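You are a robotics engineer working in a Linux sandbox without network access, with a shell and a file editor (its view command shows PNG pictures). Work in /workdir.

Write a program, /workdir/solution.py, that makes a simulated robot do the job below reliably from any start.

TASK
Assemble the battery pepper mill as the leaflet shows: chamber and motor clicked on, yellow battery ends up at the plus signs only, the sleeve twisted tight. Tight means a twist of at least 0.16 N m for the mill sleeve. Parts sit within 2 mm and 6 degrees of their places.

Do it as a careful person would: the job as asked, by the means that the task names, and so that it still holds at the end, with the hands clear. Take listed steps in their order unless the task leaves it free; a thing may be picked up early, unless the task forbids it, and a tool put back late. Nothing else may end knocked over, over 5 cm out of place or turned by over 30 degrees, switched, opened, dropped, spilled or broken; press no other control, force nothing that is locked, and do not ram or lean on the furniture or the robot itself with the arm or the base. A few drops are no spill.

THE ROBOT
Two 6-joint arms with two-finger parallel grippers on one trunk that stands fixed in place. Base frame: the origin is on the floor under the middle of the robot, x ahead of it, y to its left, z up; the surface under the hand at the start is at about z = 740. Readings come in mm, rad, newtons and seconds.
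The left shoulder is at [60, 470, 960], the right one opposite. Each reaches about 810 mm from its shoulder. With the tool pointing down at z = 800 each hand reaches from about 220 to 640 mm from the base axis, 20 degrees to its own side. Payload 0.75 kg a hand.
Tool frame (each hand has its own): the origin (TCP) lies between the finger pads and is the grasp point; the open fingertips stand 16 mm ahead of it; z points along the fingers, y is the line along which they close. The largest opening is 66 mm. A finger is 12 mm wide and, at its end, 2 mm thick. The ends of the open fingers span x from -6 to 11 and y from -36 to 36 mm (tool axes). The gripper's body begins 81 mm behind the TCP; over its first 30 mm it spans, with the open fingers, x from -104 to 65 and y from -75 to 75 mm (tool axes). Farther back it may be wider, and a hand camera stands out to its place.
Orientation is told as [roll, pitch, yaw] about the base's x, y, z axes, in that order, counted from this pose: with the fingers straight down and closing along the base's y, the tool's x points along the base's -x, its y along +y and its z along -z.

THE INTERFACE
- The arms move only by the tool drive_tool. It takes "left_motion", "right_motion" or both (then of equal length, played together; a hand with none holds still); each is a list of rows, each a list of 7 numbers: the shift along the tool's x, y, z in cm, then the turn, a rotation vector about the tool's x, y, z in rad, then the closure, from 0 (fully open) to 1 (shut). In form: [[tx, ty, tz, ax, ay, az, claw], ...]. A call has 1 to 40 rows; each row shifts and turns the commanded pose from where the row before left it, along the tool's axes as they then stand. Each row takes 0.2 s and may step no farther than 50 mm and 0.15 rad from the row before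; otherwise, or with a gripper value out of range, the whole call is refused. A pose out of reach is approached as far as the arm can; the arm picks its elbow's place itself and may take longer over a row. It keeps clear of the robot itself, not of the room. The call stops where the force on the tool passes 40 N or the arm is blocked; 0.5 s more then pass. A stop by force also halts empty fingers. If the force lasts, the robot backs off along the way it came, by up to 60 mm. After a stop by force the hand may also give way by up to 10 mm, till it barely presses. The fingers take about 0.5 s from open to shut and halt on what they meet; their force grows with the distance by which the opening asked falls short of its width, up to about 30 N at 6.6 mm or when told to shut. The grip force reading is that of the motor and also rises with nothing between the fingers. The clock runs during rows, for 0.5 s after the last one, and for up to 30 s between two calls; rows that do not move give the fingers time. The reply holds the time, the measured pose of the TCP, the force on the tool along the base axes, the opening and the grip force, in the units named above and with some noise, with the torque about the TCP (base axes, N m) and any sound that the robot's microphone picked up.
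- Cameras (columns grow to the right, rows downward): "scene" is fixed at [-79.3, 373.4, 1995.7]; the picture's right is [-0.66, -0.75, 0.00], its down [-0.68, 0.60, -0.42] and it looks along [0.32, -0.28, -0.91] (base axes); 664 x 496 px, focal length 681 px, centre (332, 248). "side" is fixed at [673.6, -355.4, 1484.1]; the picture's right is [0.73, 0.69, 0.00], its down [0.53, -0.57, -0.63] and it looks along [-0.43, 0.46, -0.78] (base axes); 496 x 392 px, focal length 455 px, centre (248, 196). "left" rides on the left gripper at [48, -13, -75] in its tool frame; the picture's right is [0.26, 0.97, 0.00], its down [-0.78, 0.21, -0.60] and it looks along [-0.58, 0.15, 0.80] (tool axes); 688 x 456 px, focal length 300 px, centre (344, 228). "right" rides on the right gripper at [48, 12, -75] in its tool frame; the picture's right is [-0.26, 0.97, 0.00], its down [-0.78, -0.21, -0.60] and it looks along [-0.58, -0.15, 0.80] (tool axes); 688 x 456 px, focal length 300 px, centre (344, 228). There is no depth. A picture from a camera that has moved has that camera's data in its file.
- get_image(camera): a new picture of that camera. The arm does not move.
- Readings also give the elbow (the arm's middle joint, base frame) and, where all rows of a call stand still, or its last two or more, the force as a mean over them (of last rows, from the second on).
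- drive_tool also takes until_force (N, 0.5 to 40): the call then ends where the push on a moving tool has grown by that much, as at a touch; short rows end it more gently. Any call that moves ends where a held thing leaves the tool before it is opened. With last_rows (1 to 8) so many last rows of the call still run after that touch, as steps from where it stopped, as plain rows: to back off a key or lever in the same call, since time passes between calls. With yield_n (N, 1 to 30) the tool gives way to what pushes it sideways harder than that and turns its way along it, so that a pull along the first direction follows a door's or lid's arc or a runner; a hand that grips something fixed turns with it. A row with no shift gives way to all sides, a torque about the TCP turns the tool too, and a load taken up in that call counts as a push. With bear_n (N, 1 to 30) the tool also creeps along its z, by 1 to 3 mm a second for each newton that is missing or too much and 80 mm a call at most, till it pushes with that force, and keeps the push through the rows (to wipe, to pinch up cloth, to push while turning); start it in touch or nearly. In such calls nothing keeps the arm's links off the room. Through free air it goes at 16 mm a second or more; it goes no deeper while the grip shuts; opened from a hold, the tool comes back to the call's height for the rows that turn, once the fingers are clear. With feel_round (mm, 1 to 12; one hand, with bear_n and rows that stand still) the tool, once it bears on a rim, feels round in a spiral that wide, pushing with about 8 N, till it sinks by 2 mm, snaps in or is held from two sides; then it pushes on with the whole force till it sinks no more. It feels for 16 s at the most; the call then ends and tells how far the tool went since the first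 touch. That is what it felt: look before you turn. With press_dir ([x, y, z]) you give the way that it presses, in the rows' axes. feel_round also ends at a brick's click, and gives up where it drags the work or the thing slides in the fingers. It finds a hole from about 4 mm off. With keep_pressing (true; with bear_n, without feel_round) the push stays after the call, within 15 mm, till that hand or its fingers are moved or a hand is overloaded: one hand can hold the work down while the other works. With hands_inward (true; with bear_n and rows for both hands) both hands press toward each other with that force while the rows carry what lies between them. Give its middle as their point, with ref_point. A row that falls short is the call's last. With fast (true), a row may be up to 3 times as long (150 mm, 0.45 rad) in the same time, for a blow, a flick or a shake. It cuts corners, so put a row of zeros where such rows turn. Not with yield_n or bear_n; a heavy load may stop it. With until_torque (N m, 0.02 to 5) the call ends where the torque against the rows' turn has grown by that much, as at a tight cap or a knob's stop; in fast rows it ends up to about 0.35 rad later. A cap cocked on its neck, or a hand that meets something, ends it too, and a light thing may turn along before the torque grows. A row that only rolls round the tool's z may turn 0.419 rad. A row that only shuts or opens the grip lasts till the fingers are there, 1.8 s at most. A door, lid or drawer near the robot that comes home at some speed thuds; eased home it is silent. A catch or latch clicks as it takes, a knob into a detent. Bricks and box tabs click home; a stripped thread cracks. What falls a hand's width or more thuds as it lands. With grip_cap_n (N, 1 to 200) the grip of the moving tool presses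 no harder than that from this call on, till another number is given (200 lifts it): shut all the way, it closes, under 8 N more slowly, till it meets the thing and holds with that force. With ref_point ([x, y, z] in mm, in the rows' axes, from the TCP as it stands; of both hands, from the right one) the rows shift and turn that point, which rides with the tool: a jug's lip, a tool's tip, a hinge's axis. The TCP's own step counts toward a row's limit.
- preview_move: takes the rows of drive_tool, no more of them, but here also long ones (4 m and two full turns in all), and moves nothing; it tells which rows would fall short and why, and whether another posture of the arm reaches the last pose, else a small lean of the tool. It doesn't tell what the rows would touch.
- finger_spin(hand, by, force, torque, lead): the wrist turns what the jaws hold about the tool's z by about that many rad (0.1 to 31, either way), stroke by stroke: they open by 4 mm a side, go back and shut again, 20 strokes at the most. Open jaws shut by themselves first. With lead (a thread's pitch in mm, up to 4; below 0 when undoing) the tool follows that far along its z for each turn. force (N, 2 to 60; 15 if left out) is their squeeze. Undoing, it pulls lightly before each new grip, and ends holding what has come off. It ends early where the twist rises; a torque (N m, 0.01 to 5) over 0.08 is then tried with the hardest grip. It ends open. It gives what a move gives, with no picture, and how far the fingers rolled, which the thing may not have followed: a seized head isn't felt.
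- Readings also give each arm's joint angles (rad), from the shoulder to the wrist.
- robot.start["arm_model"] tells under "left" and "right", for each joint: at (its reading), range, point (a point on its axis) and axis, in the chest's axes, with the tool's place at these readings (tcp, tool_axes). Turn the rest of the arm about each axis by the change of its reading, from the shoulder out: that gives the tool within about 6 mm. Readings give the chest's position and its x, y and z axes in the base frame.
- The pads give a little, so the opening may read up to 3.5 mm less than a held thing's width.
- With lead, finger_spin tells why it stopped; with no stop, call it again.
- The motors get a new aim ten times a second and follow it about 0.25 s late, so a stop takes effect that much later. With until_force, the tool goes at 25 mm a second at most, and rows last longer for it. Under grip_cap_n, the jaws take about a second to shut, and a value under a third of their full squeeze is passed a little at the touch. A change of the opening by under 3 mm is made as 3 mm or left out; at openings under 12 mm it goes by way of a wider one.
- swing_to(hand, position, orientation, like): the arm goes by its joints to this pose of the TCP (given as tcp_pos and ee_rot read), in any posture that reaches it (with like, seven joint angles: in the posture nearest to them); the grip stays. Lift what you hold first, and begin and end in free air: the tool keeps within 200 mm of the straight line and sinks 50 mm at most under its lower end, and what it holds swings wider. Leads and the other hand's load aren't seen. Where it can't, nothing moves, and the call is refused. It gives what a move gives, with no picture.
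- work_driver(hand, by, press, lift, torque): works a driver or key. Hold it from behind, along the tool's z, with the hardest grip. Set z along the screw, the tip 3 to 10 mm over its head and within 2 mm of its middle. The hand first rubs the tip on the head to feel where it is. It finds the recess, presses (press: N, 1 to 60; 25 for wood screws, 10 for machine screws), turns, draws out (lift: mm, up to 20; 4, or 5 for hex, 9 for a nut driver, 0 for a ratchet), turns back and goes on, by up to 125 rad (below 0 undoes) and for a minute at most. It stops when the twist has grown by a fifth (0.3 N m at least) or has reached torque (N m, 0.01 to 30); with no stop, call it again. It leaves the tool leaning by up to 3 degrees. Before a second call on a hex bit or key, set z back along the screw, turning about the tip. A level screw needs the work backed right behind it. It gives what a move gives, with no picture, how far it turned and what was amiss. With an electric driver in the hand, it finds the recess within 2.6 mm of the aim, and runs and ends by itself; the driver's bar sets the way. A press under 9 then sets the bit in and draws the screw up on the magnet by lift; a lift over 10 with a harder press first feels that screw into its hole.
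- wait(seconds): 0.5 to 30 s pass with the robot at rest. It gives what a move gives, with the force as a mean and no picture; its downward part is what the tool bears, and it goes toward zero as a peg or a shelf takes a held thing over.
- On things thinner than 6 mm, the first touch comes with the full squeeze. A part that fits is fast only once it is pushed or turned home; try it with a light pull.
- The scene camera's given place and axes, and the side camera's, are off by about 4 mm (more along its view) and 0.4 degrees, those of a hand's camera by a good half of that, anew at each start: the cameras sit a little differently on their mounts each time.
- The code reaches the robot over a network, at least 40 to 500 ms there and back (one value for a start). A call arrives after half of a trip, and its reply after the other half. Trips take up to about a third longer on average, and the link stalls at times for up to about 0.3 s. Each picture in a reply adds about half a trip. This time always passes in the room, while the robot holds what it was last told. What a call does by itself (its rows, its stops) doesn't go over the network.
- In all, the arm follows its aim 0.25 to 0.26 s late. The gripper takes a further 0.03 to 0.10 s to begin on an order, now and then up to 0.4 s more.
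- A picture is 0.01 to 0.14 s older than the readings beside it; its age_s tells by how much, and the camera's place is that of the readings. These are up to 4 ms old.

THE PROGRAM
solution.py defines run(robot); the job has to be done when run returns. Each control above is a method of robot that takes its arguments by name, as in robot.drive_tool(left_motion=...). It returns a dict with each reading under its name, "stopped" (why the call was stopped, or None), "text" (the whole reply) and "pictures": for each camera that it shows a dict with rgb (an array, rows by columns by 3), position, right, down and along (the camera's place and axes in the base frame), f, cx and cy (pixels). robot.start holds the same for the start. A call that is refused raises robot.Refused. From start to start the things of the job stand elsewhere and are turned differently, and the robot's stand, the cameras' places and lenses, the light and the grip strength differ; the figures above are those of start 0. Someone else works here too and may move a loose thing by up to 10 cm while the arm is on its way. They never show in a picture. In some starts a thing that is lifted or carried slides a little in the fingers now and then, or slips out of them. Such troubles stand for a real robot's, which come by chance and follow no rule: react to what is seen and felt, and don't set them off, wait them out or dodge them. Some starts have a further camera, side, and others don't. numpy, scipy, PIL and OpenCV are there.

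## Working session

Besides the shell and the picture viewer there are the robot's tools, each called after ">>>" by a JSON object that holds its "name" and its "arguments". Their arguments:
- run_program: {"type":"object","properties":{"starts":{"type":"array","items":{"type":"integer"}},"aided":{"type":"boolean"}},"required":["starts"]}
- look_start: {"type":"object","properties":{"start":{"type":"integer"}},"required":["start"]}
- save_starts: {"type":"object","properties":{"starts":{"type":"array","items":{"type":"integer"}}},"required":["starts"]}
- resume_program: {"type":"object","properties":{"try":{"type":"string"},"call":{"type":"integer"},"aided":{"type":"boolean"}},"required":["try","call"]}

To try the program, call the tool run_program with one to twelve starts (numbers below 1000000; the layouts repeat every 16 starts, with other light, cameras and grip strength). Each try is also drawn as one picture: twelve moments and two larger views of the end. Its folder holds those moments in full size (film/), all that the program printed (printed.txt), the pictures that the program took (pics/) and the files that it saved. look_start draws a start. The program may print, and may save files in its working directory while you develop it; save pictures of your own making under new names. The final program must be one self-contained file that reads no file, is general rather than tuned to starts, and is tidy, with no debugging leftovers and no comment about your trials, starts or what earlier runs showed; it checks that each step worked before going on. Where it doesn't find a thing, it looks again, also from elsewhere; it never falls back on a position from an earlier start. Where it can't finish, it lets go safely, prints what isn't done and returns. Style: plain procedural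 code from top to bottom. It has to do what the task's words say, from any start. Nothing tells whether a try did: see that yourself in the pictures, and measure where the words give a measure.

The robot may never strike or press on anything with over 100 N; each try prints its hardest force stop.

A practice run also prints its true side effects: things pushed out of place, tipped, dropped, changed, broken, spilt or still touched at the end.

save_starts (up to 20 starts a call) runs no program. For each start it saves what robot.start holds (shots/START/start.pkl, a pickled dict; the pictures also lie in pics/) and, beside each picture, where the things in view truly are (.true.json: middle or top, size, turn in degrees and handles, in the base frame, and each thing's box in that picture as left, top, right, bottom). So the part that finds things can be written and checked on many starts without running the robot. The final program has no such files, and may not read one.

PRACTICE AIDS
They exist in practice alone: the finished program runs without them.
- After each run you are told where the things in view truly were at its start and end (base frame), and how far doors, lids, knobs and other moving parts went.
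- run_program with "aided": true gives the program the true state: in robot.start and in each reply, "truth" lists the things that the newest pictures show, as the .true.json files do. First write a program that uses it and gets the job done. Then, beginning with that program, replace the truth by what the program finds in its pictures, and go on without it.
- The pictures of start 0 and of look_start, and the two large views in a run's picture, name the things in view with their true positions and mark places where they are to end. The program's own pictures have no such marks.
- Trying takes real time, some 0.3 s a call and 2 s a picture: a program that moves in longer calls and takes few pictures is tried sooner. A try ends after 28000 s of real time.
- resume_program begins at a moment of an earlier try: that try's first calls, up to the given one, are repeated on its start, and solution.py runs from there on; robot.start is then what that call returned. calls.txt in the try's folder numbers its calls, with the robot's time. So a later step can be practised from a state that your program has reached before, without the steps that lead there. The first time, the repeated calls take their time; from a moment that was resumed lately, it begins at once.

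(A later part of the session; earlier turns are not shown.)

```bash
cd /workdir; cat dev/src/a_head.py dev/src/b_kin.py dev/src/c_move.py dev/src/d_cam.py
```

```text
"""Assembles the battery pepper mill.

The program calibrates both arms from their own pictures, finds the parts, and then fits them
one by one in the order of the leaflet. Lengths are in mm and angles in rad, in the base frame.
"""
import itertools

import cv2
import numpy as np
from scipy import ndimage
from scipy.spatial import ConvexHull
from scipy.spatial.transform import Rotation

HANDS = ('left', 'right')
OTHER = {'left': 'right', 'right': 'left'}
UP = np.array([0.0, 0.0, 1.0])
TABLE, BOARD = 740.0, 750.0


class Record:
    """A plain bundle of named values."""

    def __init__(self, **values):
        vars(self).update(values)


class Trouble(Exception):
    """A step did not work out; the text says what was seen or felt."""


ARM = {}
WORLD = Record()


# ---------------------------------------------------------------- geometry

def unit(v):
    return v / np.linalg.norm(v, axis=-1, keepdims=True)


def norm(v):
    return np.linalg.norm(v, axis=-1)


def turn(vector):
    return Rotation.from_rotvec(vector).as_matrix()


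def turn_vector(matrix):
    return Rotation.from_matrix(matrix).as_rotvec()


def about(axis, angle):
    """Rotation matrices about the x, y or z axis (0, 1, 2), for one angle or an array of them."""
    c, s = np.cos(angle), np.sin(angle)
    i, j = (axis + 1) % 3, (axis + 2) % 3
    m = np.zeros(np.shape(angle) + (3, 3))
    m[..., axis, axis] = 1.0
    m[..., i, i], m[..., j, j], m[..., i, j], m[..., j, i] = c, c, -s, s
    return m


def angle_between(a, b):
    return float(np.arctan2(norm(np.cross(a, b)), np.dot(a, b)))


def turn_onto(a, b):
    """The smallest rotation that takes direction a to direction b."""
    axis = np.cross(a, b)
    if norm(axis) < 1e-9:
        axis = np.cross(a, np.eye(3)[np.argmin(np.abs(a))])
    return turn(unit(axis) * angle_between(a, b))


def aligned(like, axis, target):
    """The axes nearest to some that lay a direction, given in them, along a target direction."""
    return turn_onto(like @ axis, target) @ like


def heading(azimuth, elevation=0.0):
    return np.array([np.cos(azimuth) * np.cos(elevation), np.sin(azimuth) * np.cos(elevation),
                     np.sin(elevation)])


def tool_axes(azimuth, dip, roll):
    """A tool that points to the azimuth, dipping below the level; at roll 0 its camera is below."""
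    return about(2, azimuth) @ about(1, np.pi / 2 + dip) @ about(2, roll)


def steps(first, last, spacing):
    return np.linspace(first, last, int(np.ceil(abs(last - first) / spacing)) + 1)


def wrap(angle):
    return (angle + np.pi) % (2 * np.pi) - np.pi


# ---------------------------------------------------------------- kinematics

SIDE = {'left': 1.0, 'right': -1.0}
SHOULDER = {hand: np.array([60.0, 470.0 * SIDE[hand], 960.0]) for hand in HANDS}
UPPER_ARM = np.array([59.55, 0.0, 300.0])
FOREARM, WRIST_TO_TCP = 300.0, 199.75
FULL_OPENING = 66.0
# The wrist is kept bent to one side, so no path crosses its singular straight posture.
JOINT_LOW = np.array([-2.9, -1.7, 0.36, -2.95, 0.22, -2.95])
JOINT_HIGH = np.array([2.9, 1.15, 2.95, 2.95, 2.08, 2.95])


def base_pose(hand, ideal=False):
    """The place and axes of an arm's base: as calibrated, or as the robot's own readings assume."""
    return (SHOULDER[hand], np.eye(3)) if ideal else (SHOULDER[hand] + ARM[hand].base[:3], ARM[hand].tilt)


def chain(hand, q, ideal=False):
    """Joint axes, points on them, and the TCP's place and axes, for one or many postures."""
    q, sign, (origin, tilt) = np.asarray(q, float), -SIDE[hand], base_pose(hand, ideal)
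    waist = tilt @ about(2, sign * q[..., 0])
    upper = waist @ about(1, q[..., 1])
    fore = upper @ about(1, q[..., 2])
    rolled = fore @ about(2, sign * q[..., 3])
    rot = rolled @ about(1, q[..., 4]) @ about(2, sign * q[..., 5])
    elbow = origin + upper @ UPPER_ARM
    wrist = elbow + FOREARM * fore[..., 2]
    shoulder = np.broadcast_to(origin, elbow.shape)
    axes = np.stack([sign * waist[..., 2], waist[..., 1], waist[..., 1], sign * fore[..., 2],
                     rolled[..., 1], sign * rot[..., 2]], axis=-2)
    points = np.stack([shoulder, shoulder, elbow, wrist, wrist, wrist], axis=-2)
    return axes, points, wrist + WRIST_TO_TCP * rot[..., 2], rot


def forward(hand, q, ideal=False):
    return chain(hand, q, ideal)[2:]


def jacobian(hand, q, point=None):
    """How a point of the tool (the TCP if none is given) shifts and turns with each joint."""
    axes, points, tcp, _ = chain(hand, q)
    return np.vstack([np.cross(axes, (tcp if point is None else point) - points).T, axes.T])


def inverse(hand, pos, rot):
    """The postures for one or many poses of the TCP; NaN where they are outside the working range."""
    sign, (origin, tilt) = -SIDE[hand], base_pose(hand)
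    wrist, rot = (pos - WRIST_TO_TCP * rot[..., 2] - origin) @ tilt, tilt.T @ rot
    upper, crank = norm(UPPER_ARM), np.arctan2(UPPER_ARM[0], UPPER_ARM[2])
    bend = np.arccos(np.clip((norm(wrist) ** 2 - upper ** 2 - FOREARM ** 2) / (2 * upper * FOREARM), -1, 1))
    azimuth = np.arctan2(wrist[..., 1], wrist[..., 0])
    lean = (np.arctan2(norm(wrist[..., :2]), wrist[..., 2])
            - np.arctan2(FOREARM * np.sin(bend), upper + FOREARM * np.cos(bend)))
    m = about(1, -lean - bend) @ about(2, -azimuth) @ rot
    q = np.stack([sign * azimuth, lean - crank, bend + crank, sign * np.arctan2(m[..., 1, 2], m[..., 0, 2]),
                  np.arccos(m[..., 2, 2].clip(-1, 1)), sign * np.arctan2(m[..., 2, 1], -m[..., 2, 0])], axis=-1)
    return np.where(leeway(q)[..., None] >= 0, q, np.nan)


def leeway(q):
    """How far the joint that is nearest to the end of its range is from it."""
    return np.minimum(q - JOINT_LOW, JOINT_HIGH - q).min(axis=-1)


def posture_near(hand, pos, rot, q, ideal=False):
    """The posture for a pose that lies close to that of posture q."""
    weight = np.array([1, 1, 1, 200, 200, 200.0])
    for _ in range(4):
        p, r = forward(hand, q, ideal)
        jac = jacobian(hand, q) * weight[:, None]
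        miss = np.r_[pos - p, turn_vector(rot @ r.T)] * weight
        q = q + np.linalg.solve(jac.T @ jac + 25 * np.eye(6), jac.T @ miss)
    return q


def harmonics(q):
    return np.array([np.ones(6), np.sin(q), np.cos(q)])


def joint_error(hand, q):
    """By how much the true joint angles exceed the readings, near this posture."""
    return (ARM[hand].offset * harmonics(q)).sum(axis=0)


def set_calibration(hand, values):
    arm = ARM[hand]
    arm.calibration, arm.offset = values, values[:18].reshape(3, 6)
    arm.base, arm.tilt, arm.mount = values[18:24], turn(values[21:24]), values[24:]


# ---------------------------------------------------------------- moving the arms

# Friction lets each joint trail its command by up to this much either way; the shoulder also sags.
PLAY = np.array([0.0016, 0.015, 0.005, 0.0016, 0.003, 0.0025])
SAG = np.array([0, 0.008, 0, 0, 0, 0])
STIFFNESS = np.array([150.0, 200.0, 330.0, 50.0, 90.0, 40.0]) * 1000
LEVER = np.array([500.0, 500.0, 400.0, 200.0, 250.0, 60.0])


def take_readings(reply):
    for hand, arm in ARM.items():
        arm.read_pos = np.array(reply[hand + '_tcp_pos'])
        arm.read_rot = (Rotation.from_euler('xyz', reply[hand + '_ee_rot']).as_matrix()
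                        @ np.diag([-1.0, 1.0, -1.0]))
        joints = np.delete(reply[hand + '_joint angles'], 2)
        arm.read = posture_near(hand, arm.read_pos, arm.read_rot, joints, ideal=True)
        arm.width = reply[hand + '_width']
        arm.force = np.array(reply[hand + '_ft_force'])
        arm.moment = np.array(reply[hand + '_moment'])
    WORLD.reply = reply
    WORLD.sounds += ''.join(line for line in reply['text'].splitlines() if line.startswith('heard'))
    return reply


def start_arms(robot):
    WORLD.robot, WORLD.sounds = robot, ''
    for hand in HANDS:
        ARM[hand] = Record(claw=0.0, held=None, slack=np.zeros(6), biases=[])
        set_calibration(hand, np.zeros(30))
    take_readings(robot.start)
    for arm in ARM.values():
        arm.command = arm.read.copy()


def posture(hand):
    """The true joint angles."""
    return ARM[hand].read + joint_error(hand, ARM[hand].read)


def tool_pose(hand):
    return forward(hand, posture(hand))


def rows_through(hand, commands):
    """Rows of drive_tool that take the command through these postures, straight in joint space."""
    arm = ARM[hand]
    rows, last = [], arm.command
    for command in commands:
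        for count in itertools.count(max(1, int(np.abs(command - last).max() / 0.2 + 0.999))):
            pos, rot = forward(hand, np.linspace(last, command, count + 1), ideal=True)
            shifts = np.einsum('nji,nj->ni', rot[:-1], np.diff(pos, axis=0))
            turns = turn_vector(rot[:-1].transpose(0, 2, 1) @ rot[1:])
            if norm(shifts).max() < 48 and norm(turns).max() < 0.145:
                break
        rows += np.c_[shifts / 10, turns, np.full(count, arm.claw)].tolist()
        last = command
    return rows


def drive(hand, commands, rest=0, **options):
    """Plays a list of commanded postures, and then some rows at rest."""
    arm = ARM[hand]
    rows = rows_through(hand, commands) + [[0.0] * 6 + [arm.claw]] * rest
    for first in range(0, len(rows), 40):
        reply = take_readings(WORLD.robot.drive_tool(**{hand + '_motion': rows[first:first + 40]}, **options))
        if reply['stopped'] or any(key.startswith(hand + ' hand') for key in reply):
            arm.command, arm.slack = arm.read.copy(), np.zeros(6)
            if not reply['stopped']:
                anchor(hand)
            raise Trouble(f'the {hand} hand was stopped: {reply["stopped"] or "a row fell short"}')
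    arm.command = ([arm.command] + commands)[-1]


def anchor(hand):
    """Makes the commanded pose known again by commanding the pose that is read."""
    take_readings(WORLD.robot.swing_to(
        hand=hand, position=WORLD.reply[hand + '_tcp_pos'], orientation=WORLD.reply[hand + '_ee_rot'],
        like=WORLD.reply[hand + '_joint angles']))


def pause():
    take_readings(WORLD.robot.wait(seconds=0.5))


def follow(hand, path, fine=False):
    """Moves along true postures, taking up the play of each joint that has to move.

    A fine move builds on the present command, so that it also makes up for a steady error.
    """
    arm = ARM[hand]
    lag = arm.command - arm.read
    last, slack, commands = posture(hand), np.where(SAG > 0, np.clip(lag + SAG, -PLAY, PLAY), arm.slack), []
    error = lag - slack if fine else -SAG
    for q in path:
        moving = np.abs(q - last) * LEVER > 0.1
        slack = np.where(moving, np.sign(q - last) * PLAY, slack)
        last = np.where(moving, q, last)
        commands.append(last - joint_error(hand, last) + slack + error)
    drive(hand, commands)
    arm.slack = slack


def nudge(hand, point, shift, rot):
    """A short step of a point of the tool. A stiff joint is not turned back a little if the others can step in."""
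    q, (pos, axes), weight = posture(hand), tool_pose(hand), np.array([1, 1, 1, 70, 70, 70])
    jac = jacobian(hand, q, pos + axes @ point) * weight[:, None]
    wanted = np.r_[shift, 0.5 * turn_vector(rot @ axes.T)] * weight
    change = np.linalg.solve(jac, wanted)
    idle = (change * ARM[hand].slack < 0) & (np.abs(change) < PLAY) & (PLAY > 0.004)
    instead = np.linalg.lstsq(jac * ~idle, wanted, rcond=None)[0]
    will_do = norm(jac[:3] @ instead - shift) < max(0.5, 0.45 * norm(shift))
    follow(hand, [q + (instead if will_do else change)], fine=True)


def pose_error(hand, pos, rot, point=np.zeros(3)):
    """How far a point of the tool (tool frame) is from where this pose puts it, and the angle."""
    p, r = tool_pose(hand)
    return pos + rot @ point - p - r @ point, norm(turn_vector(rot @ r.T))


def set_opening(hand, width, **options):
    ARM[hand].claw = float(np.clip(1 - width / FULL_OPENING, 0, 1))
    drive(hand, [], rest=1, **options)


# ---------------------------------------------------------------- cameras

def camera_mount(hand, error=np.zeros(6)):
    """Place and axes of a hand's camera in its tool frame, with the mounting error applied."""
    s = SIDE[hand]
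    along = unit(np.array([-0.5769, 0.1527 * s, 0.8024]))
    right = unit(np.cross([0.0, 0.0, s], along) * -s)
    axes = np.stack([right, np.cross(along, right), along], axis=1)
    return np.array([47.65, -12.7 * s, -75.05]) + error[:3], turn(error[3:]) @ axes


def place_view(view):
    """Works out where a picture was taken from, and where both hands were, with the present calibration."""
    hand, arm = view.camera, ARM[view.camera]
    bias = np.median(arm.biases, axis=0)
    place, axes = camera_mount(hand)
    rot = turn(-bias[3:]) @ view.given_rot @ axes.T
    view.reads[hand] = posture_near(hand, view.given_pos - bias[:3] - rot @ place, rot, view.reads[hand], True)
    view.hands = {h: (*forward(h, q + joint_error(h, q)), view.widths[h]) for h, q in view.reads.items()}
    place, axes = camera_mount(hand, arm.mount)
    pos, rot = view.hands[hand][:2]
    view.pos, view.rot = pos + rot @ place, rot @ axes


def look(hand):
    """A new picture from a hand's camera."""
    picture, arm = WORLD.robot.get_image(camera=hand)['pictures'][hand], ARM[hand]
    view = Record(camera=hand, rgb=np.asarray(picture['rgb'], np.uint8), f=picture['f'], layers={},
                  centre=np.array([picture['cx'], picture['cy']]) - 0.5, given_pos=np.array(picture['position']),
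                  given_rot=turn(turn_vector(np.array([picture['right'], picture['down'], picture['along']]).T)),
                  reads={h: ARM[h].read for h in HANDS}, widths={h: ARM[h].width for h in HANDS})
    place, axes = camera_mount(hand)
    arm.biases.append(np.r_[view.given_pos - arm.read_pos - arm.read_rot @ place,
                            turn_vector(view.given_rot @ (arm.read_rot @ axes).T)])
    place_view(view)
    return view


def project(view, points):
    """Pixel positions and depths of points."""
    local = (points - view.pos) @ view.rot
    depth = local[..., 2]
    return local[..., :2] / np.maximum(depth, 1.0)[..., None] * view.f + view.centre, depth


def pixel_slopes(view, pixels, depth):
    """How the pixel positions of some points change as the points move."""
    slopes = np.dstack([np.broadcast_to(view.f * np.eye(2), (len(depth), 2, 2)), view.centre - pixels])
    return slopes / np.maximum(depth, 20)[:, None, None] @ view.rot.T


def rays(view, pixels):
    pixels = np.asarray(pixels, float)
    return unit(np.concatenate([(pixels - view.centre) / view.f, np.ones(pixels.shape[:-1] + (1,))],
                               axis=-1) @ view.rot.T)


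def in_picture(view, pixels, depth):
    return (depth > 25) & np.all((pixels > 3) & (pixels < np.array(view.rgb.shape[1::-1]) - 4), axis=-1)


def sample(image, pixels):
    pixels = pixels.astype(np.float32)
    return cv2.remap(image, pixels[..., 0], pixels[..., 1], cv2.INTER_LINEAR,
                     borderMode=cv2.BORDER_REPLICATE).astype(np.float32)


# ---------------------------------------------------------------- colours

def ramp(value, zero, one):
    return np.clip((value - zero) / (one - zero), 0, 1)


def balance_white(views, points):
    """Takes each camera's white from the paper around the printed points that it sees."""
    for hand in HANDS:
        colours = []
        for view in (v for v in views if v.camera == hand):
            pixels, depth = project(view, points + [0, 6, 0])
            pixels = pixels[in_picture(view, pixels, depth)].astype(int)
            colours.append(view.rgb[pixels[:, 1], pixels[:, 0]])
        colours = np.concatenate(colours)
        ARM[hand].white = np.median(colours[colours.min(axis=1) >= np.percentile(colours.min(axis=1), 70)], axis=0)


def layers(view):
    """A picture's tones, for finding edges, and how like each colour its pixels are (0 to 255)."""
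    if not view.layers:
        image = cv2.GaussianBlur(view.rgb, (0, 0), 0.7) / ARM[view.camera].white.astype(np.float32)
        red, green, blue = cv2.split(np.log(image + 0.06))
        warm, sunny, light = red - green, green - blue, image.max(axis=2)
        grey = ramp(np.abs(warm), 0.2, 0.12) * ramp(np.abs(sunny), 0.21, 0.13)
        tone, cool = (0.8 * image) ** 0.7, cv2.GaussianBlur(blue - red, (0, 0), 1)
        slope = np.hypot(*(cv2.Sobel(tone, -1, *order) for order in ((1, 0), (0, 1)))).max(axis=2)
        busy = ramp(cv2.GaussianBlur(cv2.dilate(slope, np.ones((3, 3))), (0, 0), 1.5), 0.1, 0.35)
        fine = ramp(cv2.morphologyEx(cool, cv2.MORPH_TOPHAT, np.ones((31, 31))), 0.07, 0.2)
        maps = dict(red=ramp(warm - sunny, 0.2, 0.45), green=ramp(warm, -0.12, -0.3),
                    yellow=ramp(sunny - np.abs(warm), 0.45, 0.7), pale=grey * ramp(light, 0.2, 0.35),
                    dark=grey * ramp(light, 0.7, 0.5),
                    board=ramp(warm, 0.17, 0.12) * ramp(sunny, 0.12, 0.2) * ramp(light, 0.4, 0.55),
                    steel=fine * busy * ramp(np.abs(cool), 0.45, 0.25), busy=busy, tone=tone)
        view.layers = {name: (255 * m.clip(0, 1)).astype(np.uint8) for name, m in maps.items()}
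    return view.layers


def colour_map(view, colours):
    return np.maximum.reduce([layers(view)[name] for name in colours])
```

```bash
cd /workdir; cat dev/src/d_shape.py dev/src/e_cal.py
```

```text
# ---------------------------------------------------------------- shapes of the parts

GRAIN, BORDER = 0.25, 40.0


def ring_points(radius, height, azimuth):
    radius, height, azimuth = np.broadcast_arrays(radius, height, azimuth)
    return np.stack([radius * np.cos(azimuth), radius * np.sin(azimuth), height], axis=-1)


def revolve(name, outline, zones, marks=None):
    """A round part. Its outline runs counterclockwise as (radius, height, chamfer) corners.

    Zones tell its colours from one height to another; marks are further edges on its surface.
    """
    outline = np.array(outline, float)
    corners, chamfers = outline[:, :2], outline[:, 2]
    ways = unit(np.roll(corners, -1, axis=0) - corners)
    radius, height = corners.max(axis=0)
    half = round((radius + BORDER) / GRAIN)
    solid = np.zeros((round((height + 2 * BORDER) / GRAIN), 2 * half), np.uint8)
    for side in (1, -1):
        cv2.fillPoly(solid, [np.rint((corners * [side, 1] + [0, BORDER]) / GRAIN + [half, 0]).astype(np.int32)], 1)
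    field = GRAIN * (ndimage.distance_transform_edt(1 - solid) - ndimage.distance_transform_edt(solid))
    heights = steps(0.5, height - 0.5, 12)
    radii = [GRAIN * np.flatnonzero(solid[round((h + BORDER) / GRAIN), half:])[-1] for h in heights]
    skin = [ring_points(r, h, steps(0, 2 * np.pi, 12 / (r + 6))[1:]) for r, h in zip(radii, heights)]
    return Record(name=name, corners=corners, chamfers=chamfers, ways=ways, normals=ways[:, ::-1] * [1, -1],
                  radius=radius, height=height, field=field[:, half:].astype(np.float32),
                  skin=np.concatenate(skin), zones=zones, marks=marks)


def shape_distance(shape, points):
    """Signed distance of points (in the part's frame) from its surface."""
    rows, columns = shape.field.shape
    radius, height = np.hypot(points[..., 0], points[..., 1]), points[..., 2]
    row = np.clip((height + BORDER) / GRAIN + 0.5, 0, rows - 1).astype(int)
    column = np.clip(radius / GRAIN + 0.5, 0, columns - 1).astype(int)
    return np.maximum(shape.field[row, column],
                      np.maximum(radius - shape.radius, np.abs(height - shape.height / 2) - shape.height / 2))


# The motor's x axis points at a plus label. The wells at the plus labels come first.
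WELL_AZIMUTHS = np.radians([0, 180, 90, 270])
WELLS = ring_points(12.7, 105.0, WELL_AZIMUTHS)
LABEL_FROM, LABEL_TO, LABEL_SPAN = 80.0, 104.0, 0.39


def motor_marks():
    """Points, directions and normals along the rims of the wells and the borders of the labels."""
    around, across = np.arange(20) * np.pi / 10, np.linspace(-0.7, 0.7, 5) * LABEL_SPAN
    heights, marks = np.linspace(LABEL_FROM + 3, LABEL_TO - 3, 6), []
    for well, azimuth in zip(WELLS, WELL_AZIMUTHS):
        marks.append((well + ring_points(8.4, 0.0, around), ring_points(1.0, 0.0, around + np.pi / 2), UP))
        marks.append((ring_points(22.9, LABEL_FROM, azimuth + across),
                      ring_points(1.0, 0.0, azimuth + across + np.pi / 2), heading(azimuth)))
        for border in (azimuth - LABEL_SPAN, azimuth + LABEL_SPAN):
            marks.append((ring_points(22.9, heights, border), UP, heading(border)))
    return np.concatenate([np.broadcast_arrays(*mark) for mark in marks], axis=1)


FOOT = revolve('foot', [(0, 0, 0), (26, 0, 0.6), (26, 33, 0.3), (21.8, 33, 0), (21.8, 41, 1), (13.3, 41, 1.2),
                        (13.3, 25, 0), (0, 25, 0)], [(['red'], 0, 41)])
RING = revolve('burr ring', [(8.3, 0, 0.5), (13, 0, 0.8), (13, 16, 0.8), (8.3, 16, 1.2)], [(['steel'], 0, 16)])
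SHAFT = revolve('burr shaft', [(0, 0, 0), (8, 0, 0.6), (8, 6.5, 0), (3.9, 18, 0), (2.8, 18, 0), (2.8, 27, 0),
                               (5.6, 29, 0), (5.6, 42, 0), (2.8, 42, 0), (2.8, 55.5, 0), (1.4, 58, 0), (0, 58, 0)],
                [(['steel'], 0, 18), (['steel'], 22, 58)])
CHAMBER = revolve('chamber', [(22, 0, 0), (25.3, 0, 0), (26, 37, 0), (26, 45, 0.6), (22, 45, 1.2), (22, 37, 0)],
                  [(['steel'], 0, 45)])
MOTOR = revolve('motor', [(0, 3, 0), (3.3, 3, 0), (5.8, 0, 0), (21.7, 0, 1), (21.7, 7, 0), (26, 7, 0.5), (26, 11, 0.5),
                          (22.8, 11, 0), (22.8, 105, 0.8), (0, 105, 0)],
                [(['dark'], 0, 75), (['dark', 'green', 'yellow'], 75, 105)], motor_marks())
BATTERY = revolve('battery', [(0, 0, 0), (7, 0, 0.5), (7, 35, 0), (7, 49.2, 0.6), (2.7, 49.2, 0), (2.7, 50.3, 0),
                              (0, 50.3, 0)], [(['green'], 0, 35), (['yellow'], 35, 49)])
SLEEVE = revolve('sleeve', [(23.1, 0, 0.8), (26, 0, 0.3), (26, 124, 0), (24.4, 130, 0), (18.6, 138, 0), (10, 138, 0),
                            (10, 146, 1), (0, 146, 0), (0, 115, 0), (23.1, 115, 0)], [(['red'], 0, 138)])


# ---------------------------------------------------------------- shape of a gripper

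def hull(corners):
    corners = np.array(corners, float)
    return Record(corners=corners, planes=np.unique(ConvexHull(corners).equations.round(5), axis=0))


def convex(sections, spacing):
    """A convex solid through rectangles (z, x from, x to, y from, y to), with points all over its skin."""
    sections = np.array(sorted(sections), float)
    solid, skin = hull([(x, y, s[0]) for s in sections for x in s[1:3] for y in s[3:5]]), []
    for z in steps(sections[0, 0], sections[-1, 0], spacing):
        x0, x1, y0, y1 = (np.interp(z, sections[:, 0], sections[:, i]) for i in range(1, 5))
        skin += [(x, y, z) for x in steps(x0, x1, spacing) for y in steps(y0, y1, spacing)
                 if x in (x0, x1) or y in (y0, y1) or z in sections[[0, -1], 0]]
    solid.skin = np.array(skin)
    return solid


def solid_distance(solid, points):
    """Signed distance from a convex solid; near its edges it comes out a little short."""
    return (points @ solid.planes[:, :3].T + solid.planes[:, 3]).max(axis=-1)


# The finger on the tool's +y side when shut, its pad, and the rest of the gripper.
FINGERTIP = 16.0
FINGER = [convex([(16.5, 0, 8, 0, 2), (0, -4, 11.5, 1.5, 9), (-20, -13, 16, 3, 18), (-42, -20, 21, 5, 25)], 8),
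          convex([(-38, -19, 22, 5, 24), (-44, -23, 26, 5, 27), (-57, -24, 26, 5, 31), (-72, -22, 21, 5, 36)], 17)]
PAD = convex([(FINGERTIP, -6, 8, 0, 2), (0, -6, 10, 0, 2)], 4)
BODY = [convex([(-70, -24, 24, -76, 76), (-102, -36, 30, -76, 76)], 18),
        convex([(-68, 38, 60, -24, 24), (-92, 25, 65, -24, 24)], 17),
        convex([(-92, -104, -85, -24, 24), (-112, -106, -20, -24, 24), (-140, -85, -20, -24, 24)], 25),
        convex([(-100, -40, 26, -24, 24), (-150, -38, 38, -38, 38), (-225, -38, 38, -38, 38)], 32)]


def crosses(solid, origin, ends, margin):
    """Which of the straight lines from the origin to the ends pass through a convex solid."""
    normals = solid.planes[:, :3]
    outside = normals @ origin + solid.planes[:, 3] - margin
    rate = (ends - origin) @ normals.T
    at = -outside / np.where(np.abs(rate) < 1e-9, 1e-9, rate)
    return np.where(rate < 0, at, 0).max(axis=-1) < np.where(rate >= 0, at, 1).min(axis=-1).clip(max=1)


def behind_grippers(view, points, margin=1.0):
    """Which points a gripper hides in a picture."""
    hidden = np.zeros(len(points), bool)
    for hand, (pos, rot, width) in view.hands.items():
        origin, ends = (view.pos - pos) @ rot, (points - pos) @ rot
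        for side in (1, -1):
            flip, gap = np.array([1, side, 1]), np.array([0, width / 2, 0])
            for solid in FINGER:
                hidden |= crosses(solid, origin * flip - gap, ends * flip - gap, margin)
        if hand != view.camera:
            for solid in BODY:
                hidden |= crosses(solid, origin, ends, margin + 2)
    return hidden


def covered_pixels(view, solids=()):
    """The pixels of a picture that show a gripper or one of these solids."""
    rows, columns = view.rgb.shape[:2]
    grid = np.stack(np.meshgrid(np.arange(4, columns, 8), np.arange(4, rows, 8)), axis=-1)
    ends = view.pos + 2000 * rays(view, grid).reshape(-1, 3)
    hidden = behind_grippers(view, ends, 1.5)
    for solid in solids:
        hidden |= crosses(solid, view.pos, ends, 3.0)
    return cv2.resize(hidden.reshape(grid.shape[:2]).astype(np.uint8), (columns, rows),
                      interpolation=cv2.INTER_NEAREST)


# ---------------------------------------------------------------- calibration

# Poses of the left hand for the survey (x, y, z, azimuth, dip, roll); the right hand mirrors them.
SURVEY = [(290, 70, 965, 0, 90, 10), (260, 60, 1000, 0, 90, 20), (440, 150, 980, 0, 90, -10),
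          (400, 380, 990, -110, 75, -150), (410, 290, 1000, -110, 45, -170), (320, 340, 990, -40, 45, -170),
          (450, 320, 970, -60, 45, -110), (380, 380, 970, -90, 60, -110), (450, 260, 955, 0, 90, 70),
          (330, 240, 1000, 40, 60, 170), (350, 180, 1000, 40, 30, -160), (480, 200, 965, 30, 60, -170),
          (300, 420, 980, -30, 38, 40)]
PARKING = (300, 340, 1020, 0, 90, 0)
# How far each arm may be off: joint zeros, their change with the angle, the base, the camera's mount.
CALIBRATION_SPREAD = np.tile([0.03, 0.02, 0.02, 0.04, 0.04, 0.08] + [0.002] * 12
                             + [1, 1, 1, 0.005, 0.005, 0.0001] + [3, 2, 3, 0.003, 0.003, 0.003], 2)


def mirrored_posture(hand, pose):
    x, y, z, azimuth, dip, roll = pose
    s = SIDE[hand]
    return inverse(hand, np.array([x, s * y, z], float), tool_axes(*np.radians([s * azimuth, dip, s * roll])))


def features(view):
    grey = cv2.cvtColor(view.rgb, cv2.COLOR_RGB2GRAY)
    grey = np.clip(grey * (150.0 / max(np.percentile(grey, 70), 30)), 0, 255).astype(np.uint8)
    free = cv2.erode(1 - covered_pixels(view), np.ones((11, 11), np.uint8))
    spots, descriptors = cv2.SIFT_create(1500, contrastThreshold=0.012, enable_precise_upscale=True
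                                         ).detectAndCompute(grey, free)
    if descriptors is None:
        return np.zeros((0, 2)), np.zeros((0, 128), np.float32)
    return np.array([s.pt for s in spots]), np.sqrt(descriptors / descriptors.sum(axis=1, keepdims=True))


def match_features(a, b, slack):
    """Index pairs of like features whose rays meet, within slack rad, over the table."""
    if min(len(a.spots), len(b.spots)) < 10 or norm(a.pos - b.pos) < 25:
        return []
    ray_a, ray_b = rays(a, a.spots), rays(b, b.spots)
    across = unit(np.cross(unit(b.pos - a.pos), ray_a))
    distance = 2 - 2 * a.descriptors @ b.descriptors.T + 9.0 * (np.abs(across @ ray_b.T) > 2 * slack + 0.03)
    best = distance.argmin(axis=1)
    first, second = np.partition(distance, 1, axis=1)[:, :2].T
    index = np.flatnonzero((first < 0.6 * second) & (first < 0.3)
                           & (distance.argmin(axis=0)[best] == np.arange(len(best))))
    index = index[np.abs((across[index] * ray_b[best[index]]).sum(axis=1)) < slack]
    if slack > 0.02:
        if len(index) < 12:
            return []
        inliers = cv2.findEssentialMat((a.spots[index] - a.centre) / a.f, (b.spots[best[index]] - b.centre) / b.f,
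                                       np.eye(3), cv2.RANSAC, 0.999, 0.8 / a.f)[1]
        index = index[inliers.ravel() > 0] if inliers is not None and inliers.sum() >= 10 else []
    return [(i, best[i]) for i in index]


def meeting_point(origins, directions):
    """The point nearest to some rays, and how well they fix it (0 for parallel rays)."""
    across = np.eye(3) - directions[:, :, None] * directions[:, None, :]
    total = across.sum(axis=0)
    return (np.linalg.solve(total + 1e-9 * np.eye(3), np.einsum('nij,nj->i', across, origins)),
            np.linalg.eigvalsh(total)[0])


def feature_tracks(views, slack):
    """Points seen in three pictures or more, and their sightings (view, point, column, row)."""
    group = {}
    for i, j in itertools.combinations(range(len(views)), 2):
        for m, n in match_features(views[i], views[j], slack):
            a, b = group.setdefault((i, m), [(i, m)]), group.setdefault((j, n), [(j, n)])
            if a is not b and not {v for v, _ in a} & {v for v, _ in b}:
                a += b
                group.update({key: a for key in b})
    points, sightings = [], []
    for track in {id(t): t for t in group.values() if len(t) >= 3}.values():
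        origins = np.array([views[i].pos for i, _ in track])
        directions = np.array([rays(views[i], views[i].spots[k]) for i, k in track])
        point, spread = meeting_point(origins, directions)
        if (spread > 0.02 and 690 < point[2] < 1030
                and norm(unit(point - origins) - directions).max() < slack + 0.01):
            sightings += [(i, len(points), *views[i].spots[k]) for i, k in track]
            points.append(point)
    return np.array(points), np.array(sightings)


def on_table(points):
    """Which points lie in the densest level layer near the table's height."""
    levels = TABLE + np.arange(-5, 5.1, 0.25)
    level = levels[np.exp(-(points[:, 2, None] - levels) ** 2 / 2).sum(axis=0).argmax()]
    return np.abs(points[:, 2] - level) < 2


def camera_motion(view):
    """How a picture's camera shifts and turns with each of its arm's calibration values."""
    hand, q = view.camera, view.reads[view.camera]
    by_joint, by_base = jacobian(hand, q + joint_error(hand, q), view.pos), np.eye(6)
    by_base[:3, 3:] = np.cross(np.eye(3), view.pos - SHOULDER[hand]).T
    return np.hstack([by_joint * h for h in harmonics(q)] + [by_base, np.kron(np.eye(2), view.hands[hand][1])])


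def adjust_bundle(views, points, sightings, scales, grounded):
    """Fits the calibration and the points to the sightings; grounded points are drawn to the table's top.

    Gives the misses in pixels, and how unsure the cameras' places stay.
    """
    seen_by, which, count = sightings[:, 0].astype(int), sightings[:, 1].astype(int), len(points)
    for scale in scales:
        miss = np.zeros((len(which), 2))
        by_point, by_arm = np.zeros((len(which), 2, 3)), np.zeros((len(which), 2, 2, 30))
        for i, view in enumerate(views):
            rows = seen_by == i
            pixels, depth = project(view, points[which[rows]])
            miss[rows], by_point[rows] = pixels - sightings[rows, 2:], pixel_slopes(view, pixels, depth)
            by_turn = np.cross(by_point[rows], (points[which[rows]] - view.pos)[:, None, :])
            by_arm[rows, :, HANDS.index(view.camera)] = np.dstack([-by_point[rows], by_turn]) @ camera_motion(view)
        root = 2 / np.sqrt(1 + (norm(miss)[:, None] / scale) ** 2) / max(2 * scale, 1.0)
        by_point, by_arm = by_point * root[..., None], by_arm.reshape(-1, 2, 60) * root[..., None]
        own, mixed, pull = np.zeros((count, 3, 3)), np.zeros((count, 60, 3)), np.zeros((count, 3))
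        np.add.at(own, which, by_point.transpose(0, 2, 1) @ by_point)
        np.add.at(mixed, which, by_arm.transpose(0, 2, 1) @ by_point)
        np.add.at(pull, which, np.einsum('nki,nk->ni', by_point, root * miss))
        own[grounded, 2, 2] += 1
        pull[grounded, 2] += points[grounded, 2] - TABLE
        own, by_arm = np.linalg.inv(own + 1e-7 * np.eye(3)), by_arm.reshape(-1, 60)
        values, shared = np.concatenate([ARM[hand].calibration for hand in HANDS]), np.hstack(mixed @ own)
        normal = by_arm.T @ by_arm + np.diag(CALIBRATION_SPREAD ** -2.0) - shared @ np.hstack(mixed).T
        step = np.linalg.solve(normal, shared @ pull.ravel() - by_arm.T @ (root * miss).ravel()
                               - values / CALIBRATION_SPREAD ** 2)
        points -= np.einsum('nij,nj->ni', own, pull + step @ mixed)
        for hand, value in zip(HANDS, (values + step).reshape(2, 30)):
            set_calibration(hand, value)
        for view in views:
            place_view(view)
    return norm(miss), np.sqrt(np.diag(np.linalg.inv(normal))).reshape(2, 30)[:, 24:27].max()


def calibrate(views):
    """Calibrates both arms and their cameras from what their pictures share. Tells whether it worked."""
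    for view in views:
        place_view(view)
        view.spots, view.descriptors = features(view)
    for slack, scales in ((0.14, 20 * 0.7 ** np.arange(11)), (0.012, [2, 1, 1, 0.7]), (0.004, [1, 0.6, 0.5, 0.5])):
        points, sightings = feature_tracks(views, slack)
        if len(points) < 30:
            return False
        miss, doubt = adjust_bundle(views, points, sightings, scales, on_table(points) & (slack < 0.01))
        print('DEV cal', len(points), len(sightings), np.median(miss), doubt, ARM['left'].mount[:3], ARM['right'].mount[:3])  # DEV
    WORLD.landmarks = points
    balance_white(views, points[points[:, 2] > 790])
    return np.median(miss) < 0.6 and doubt < 1.0
```

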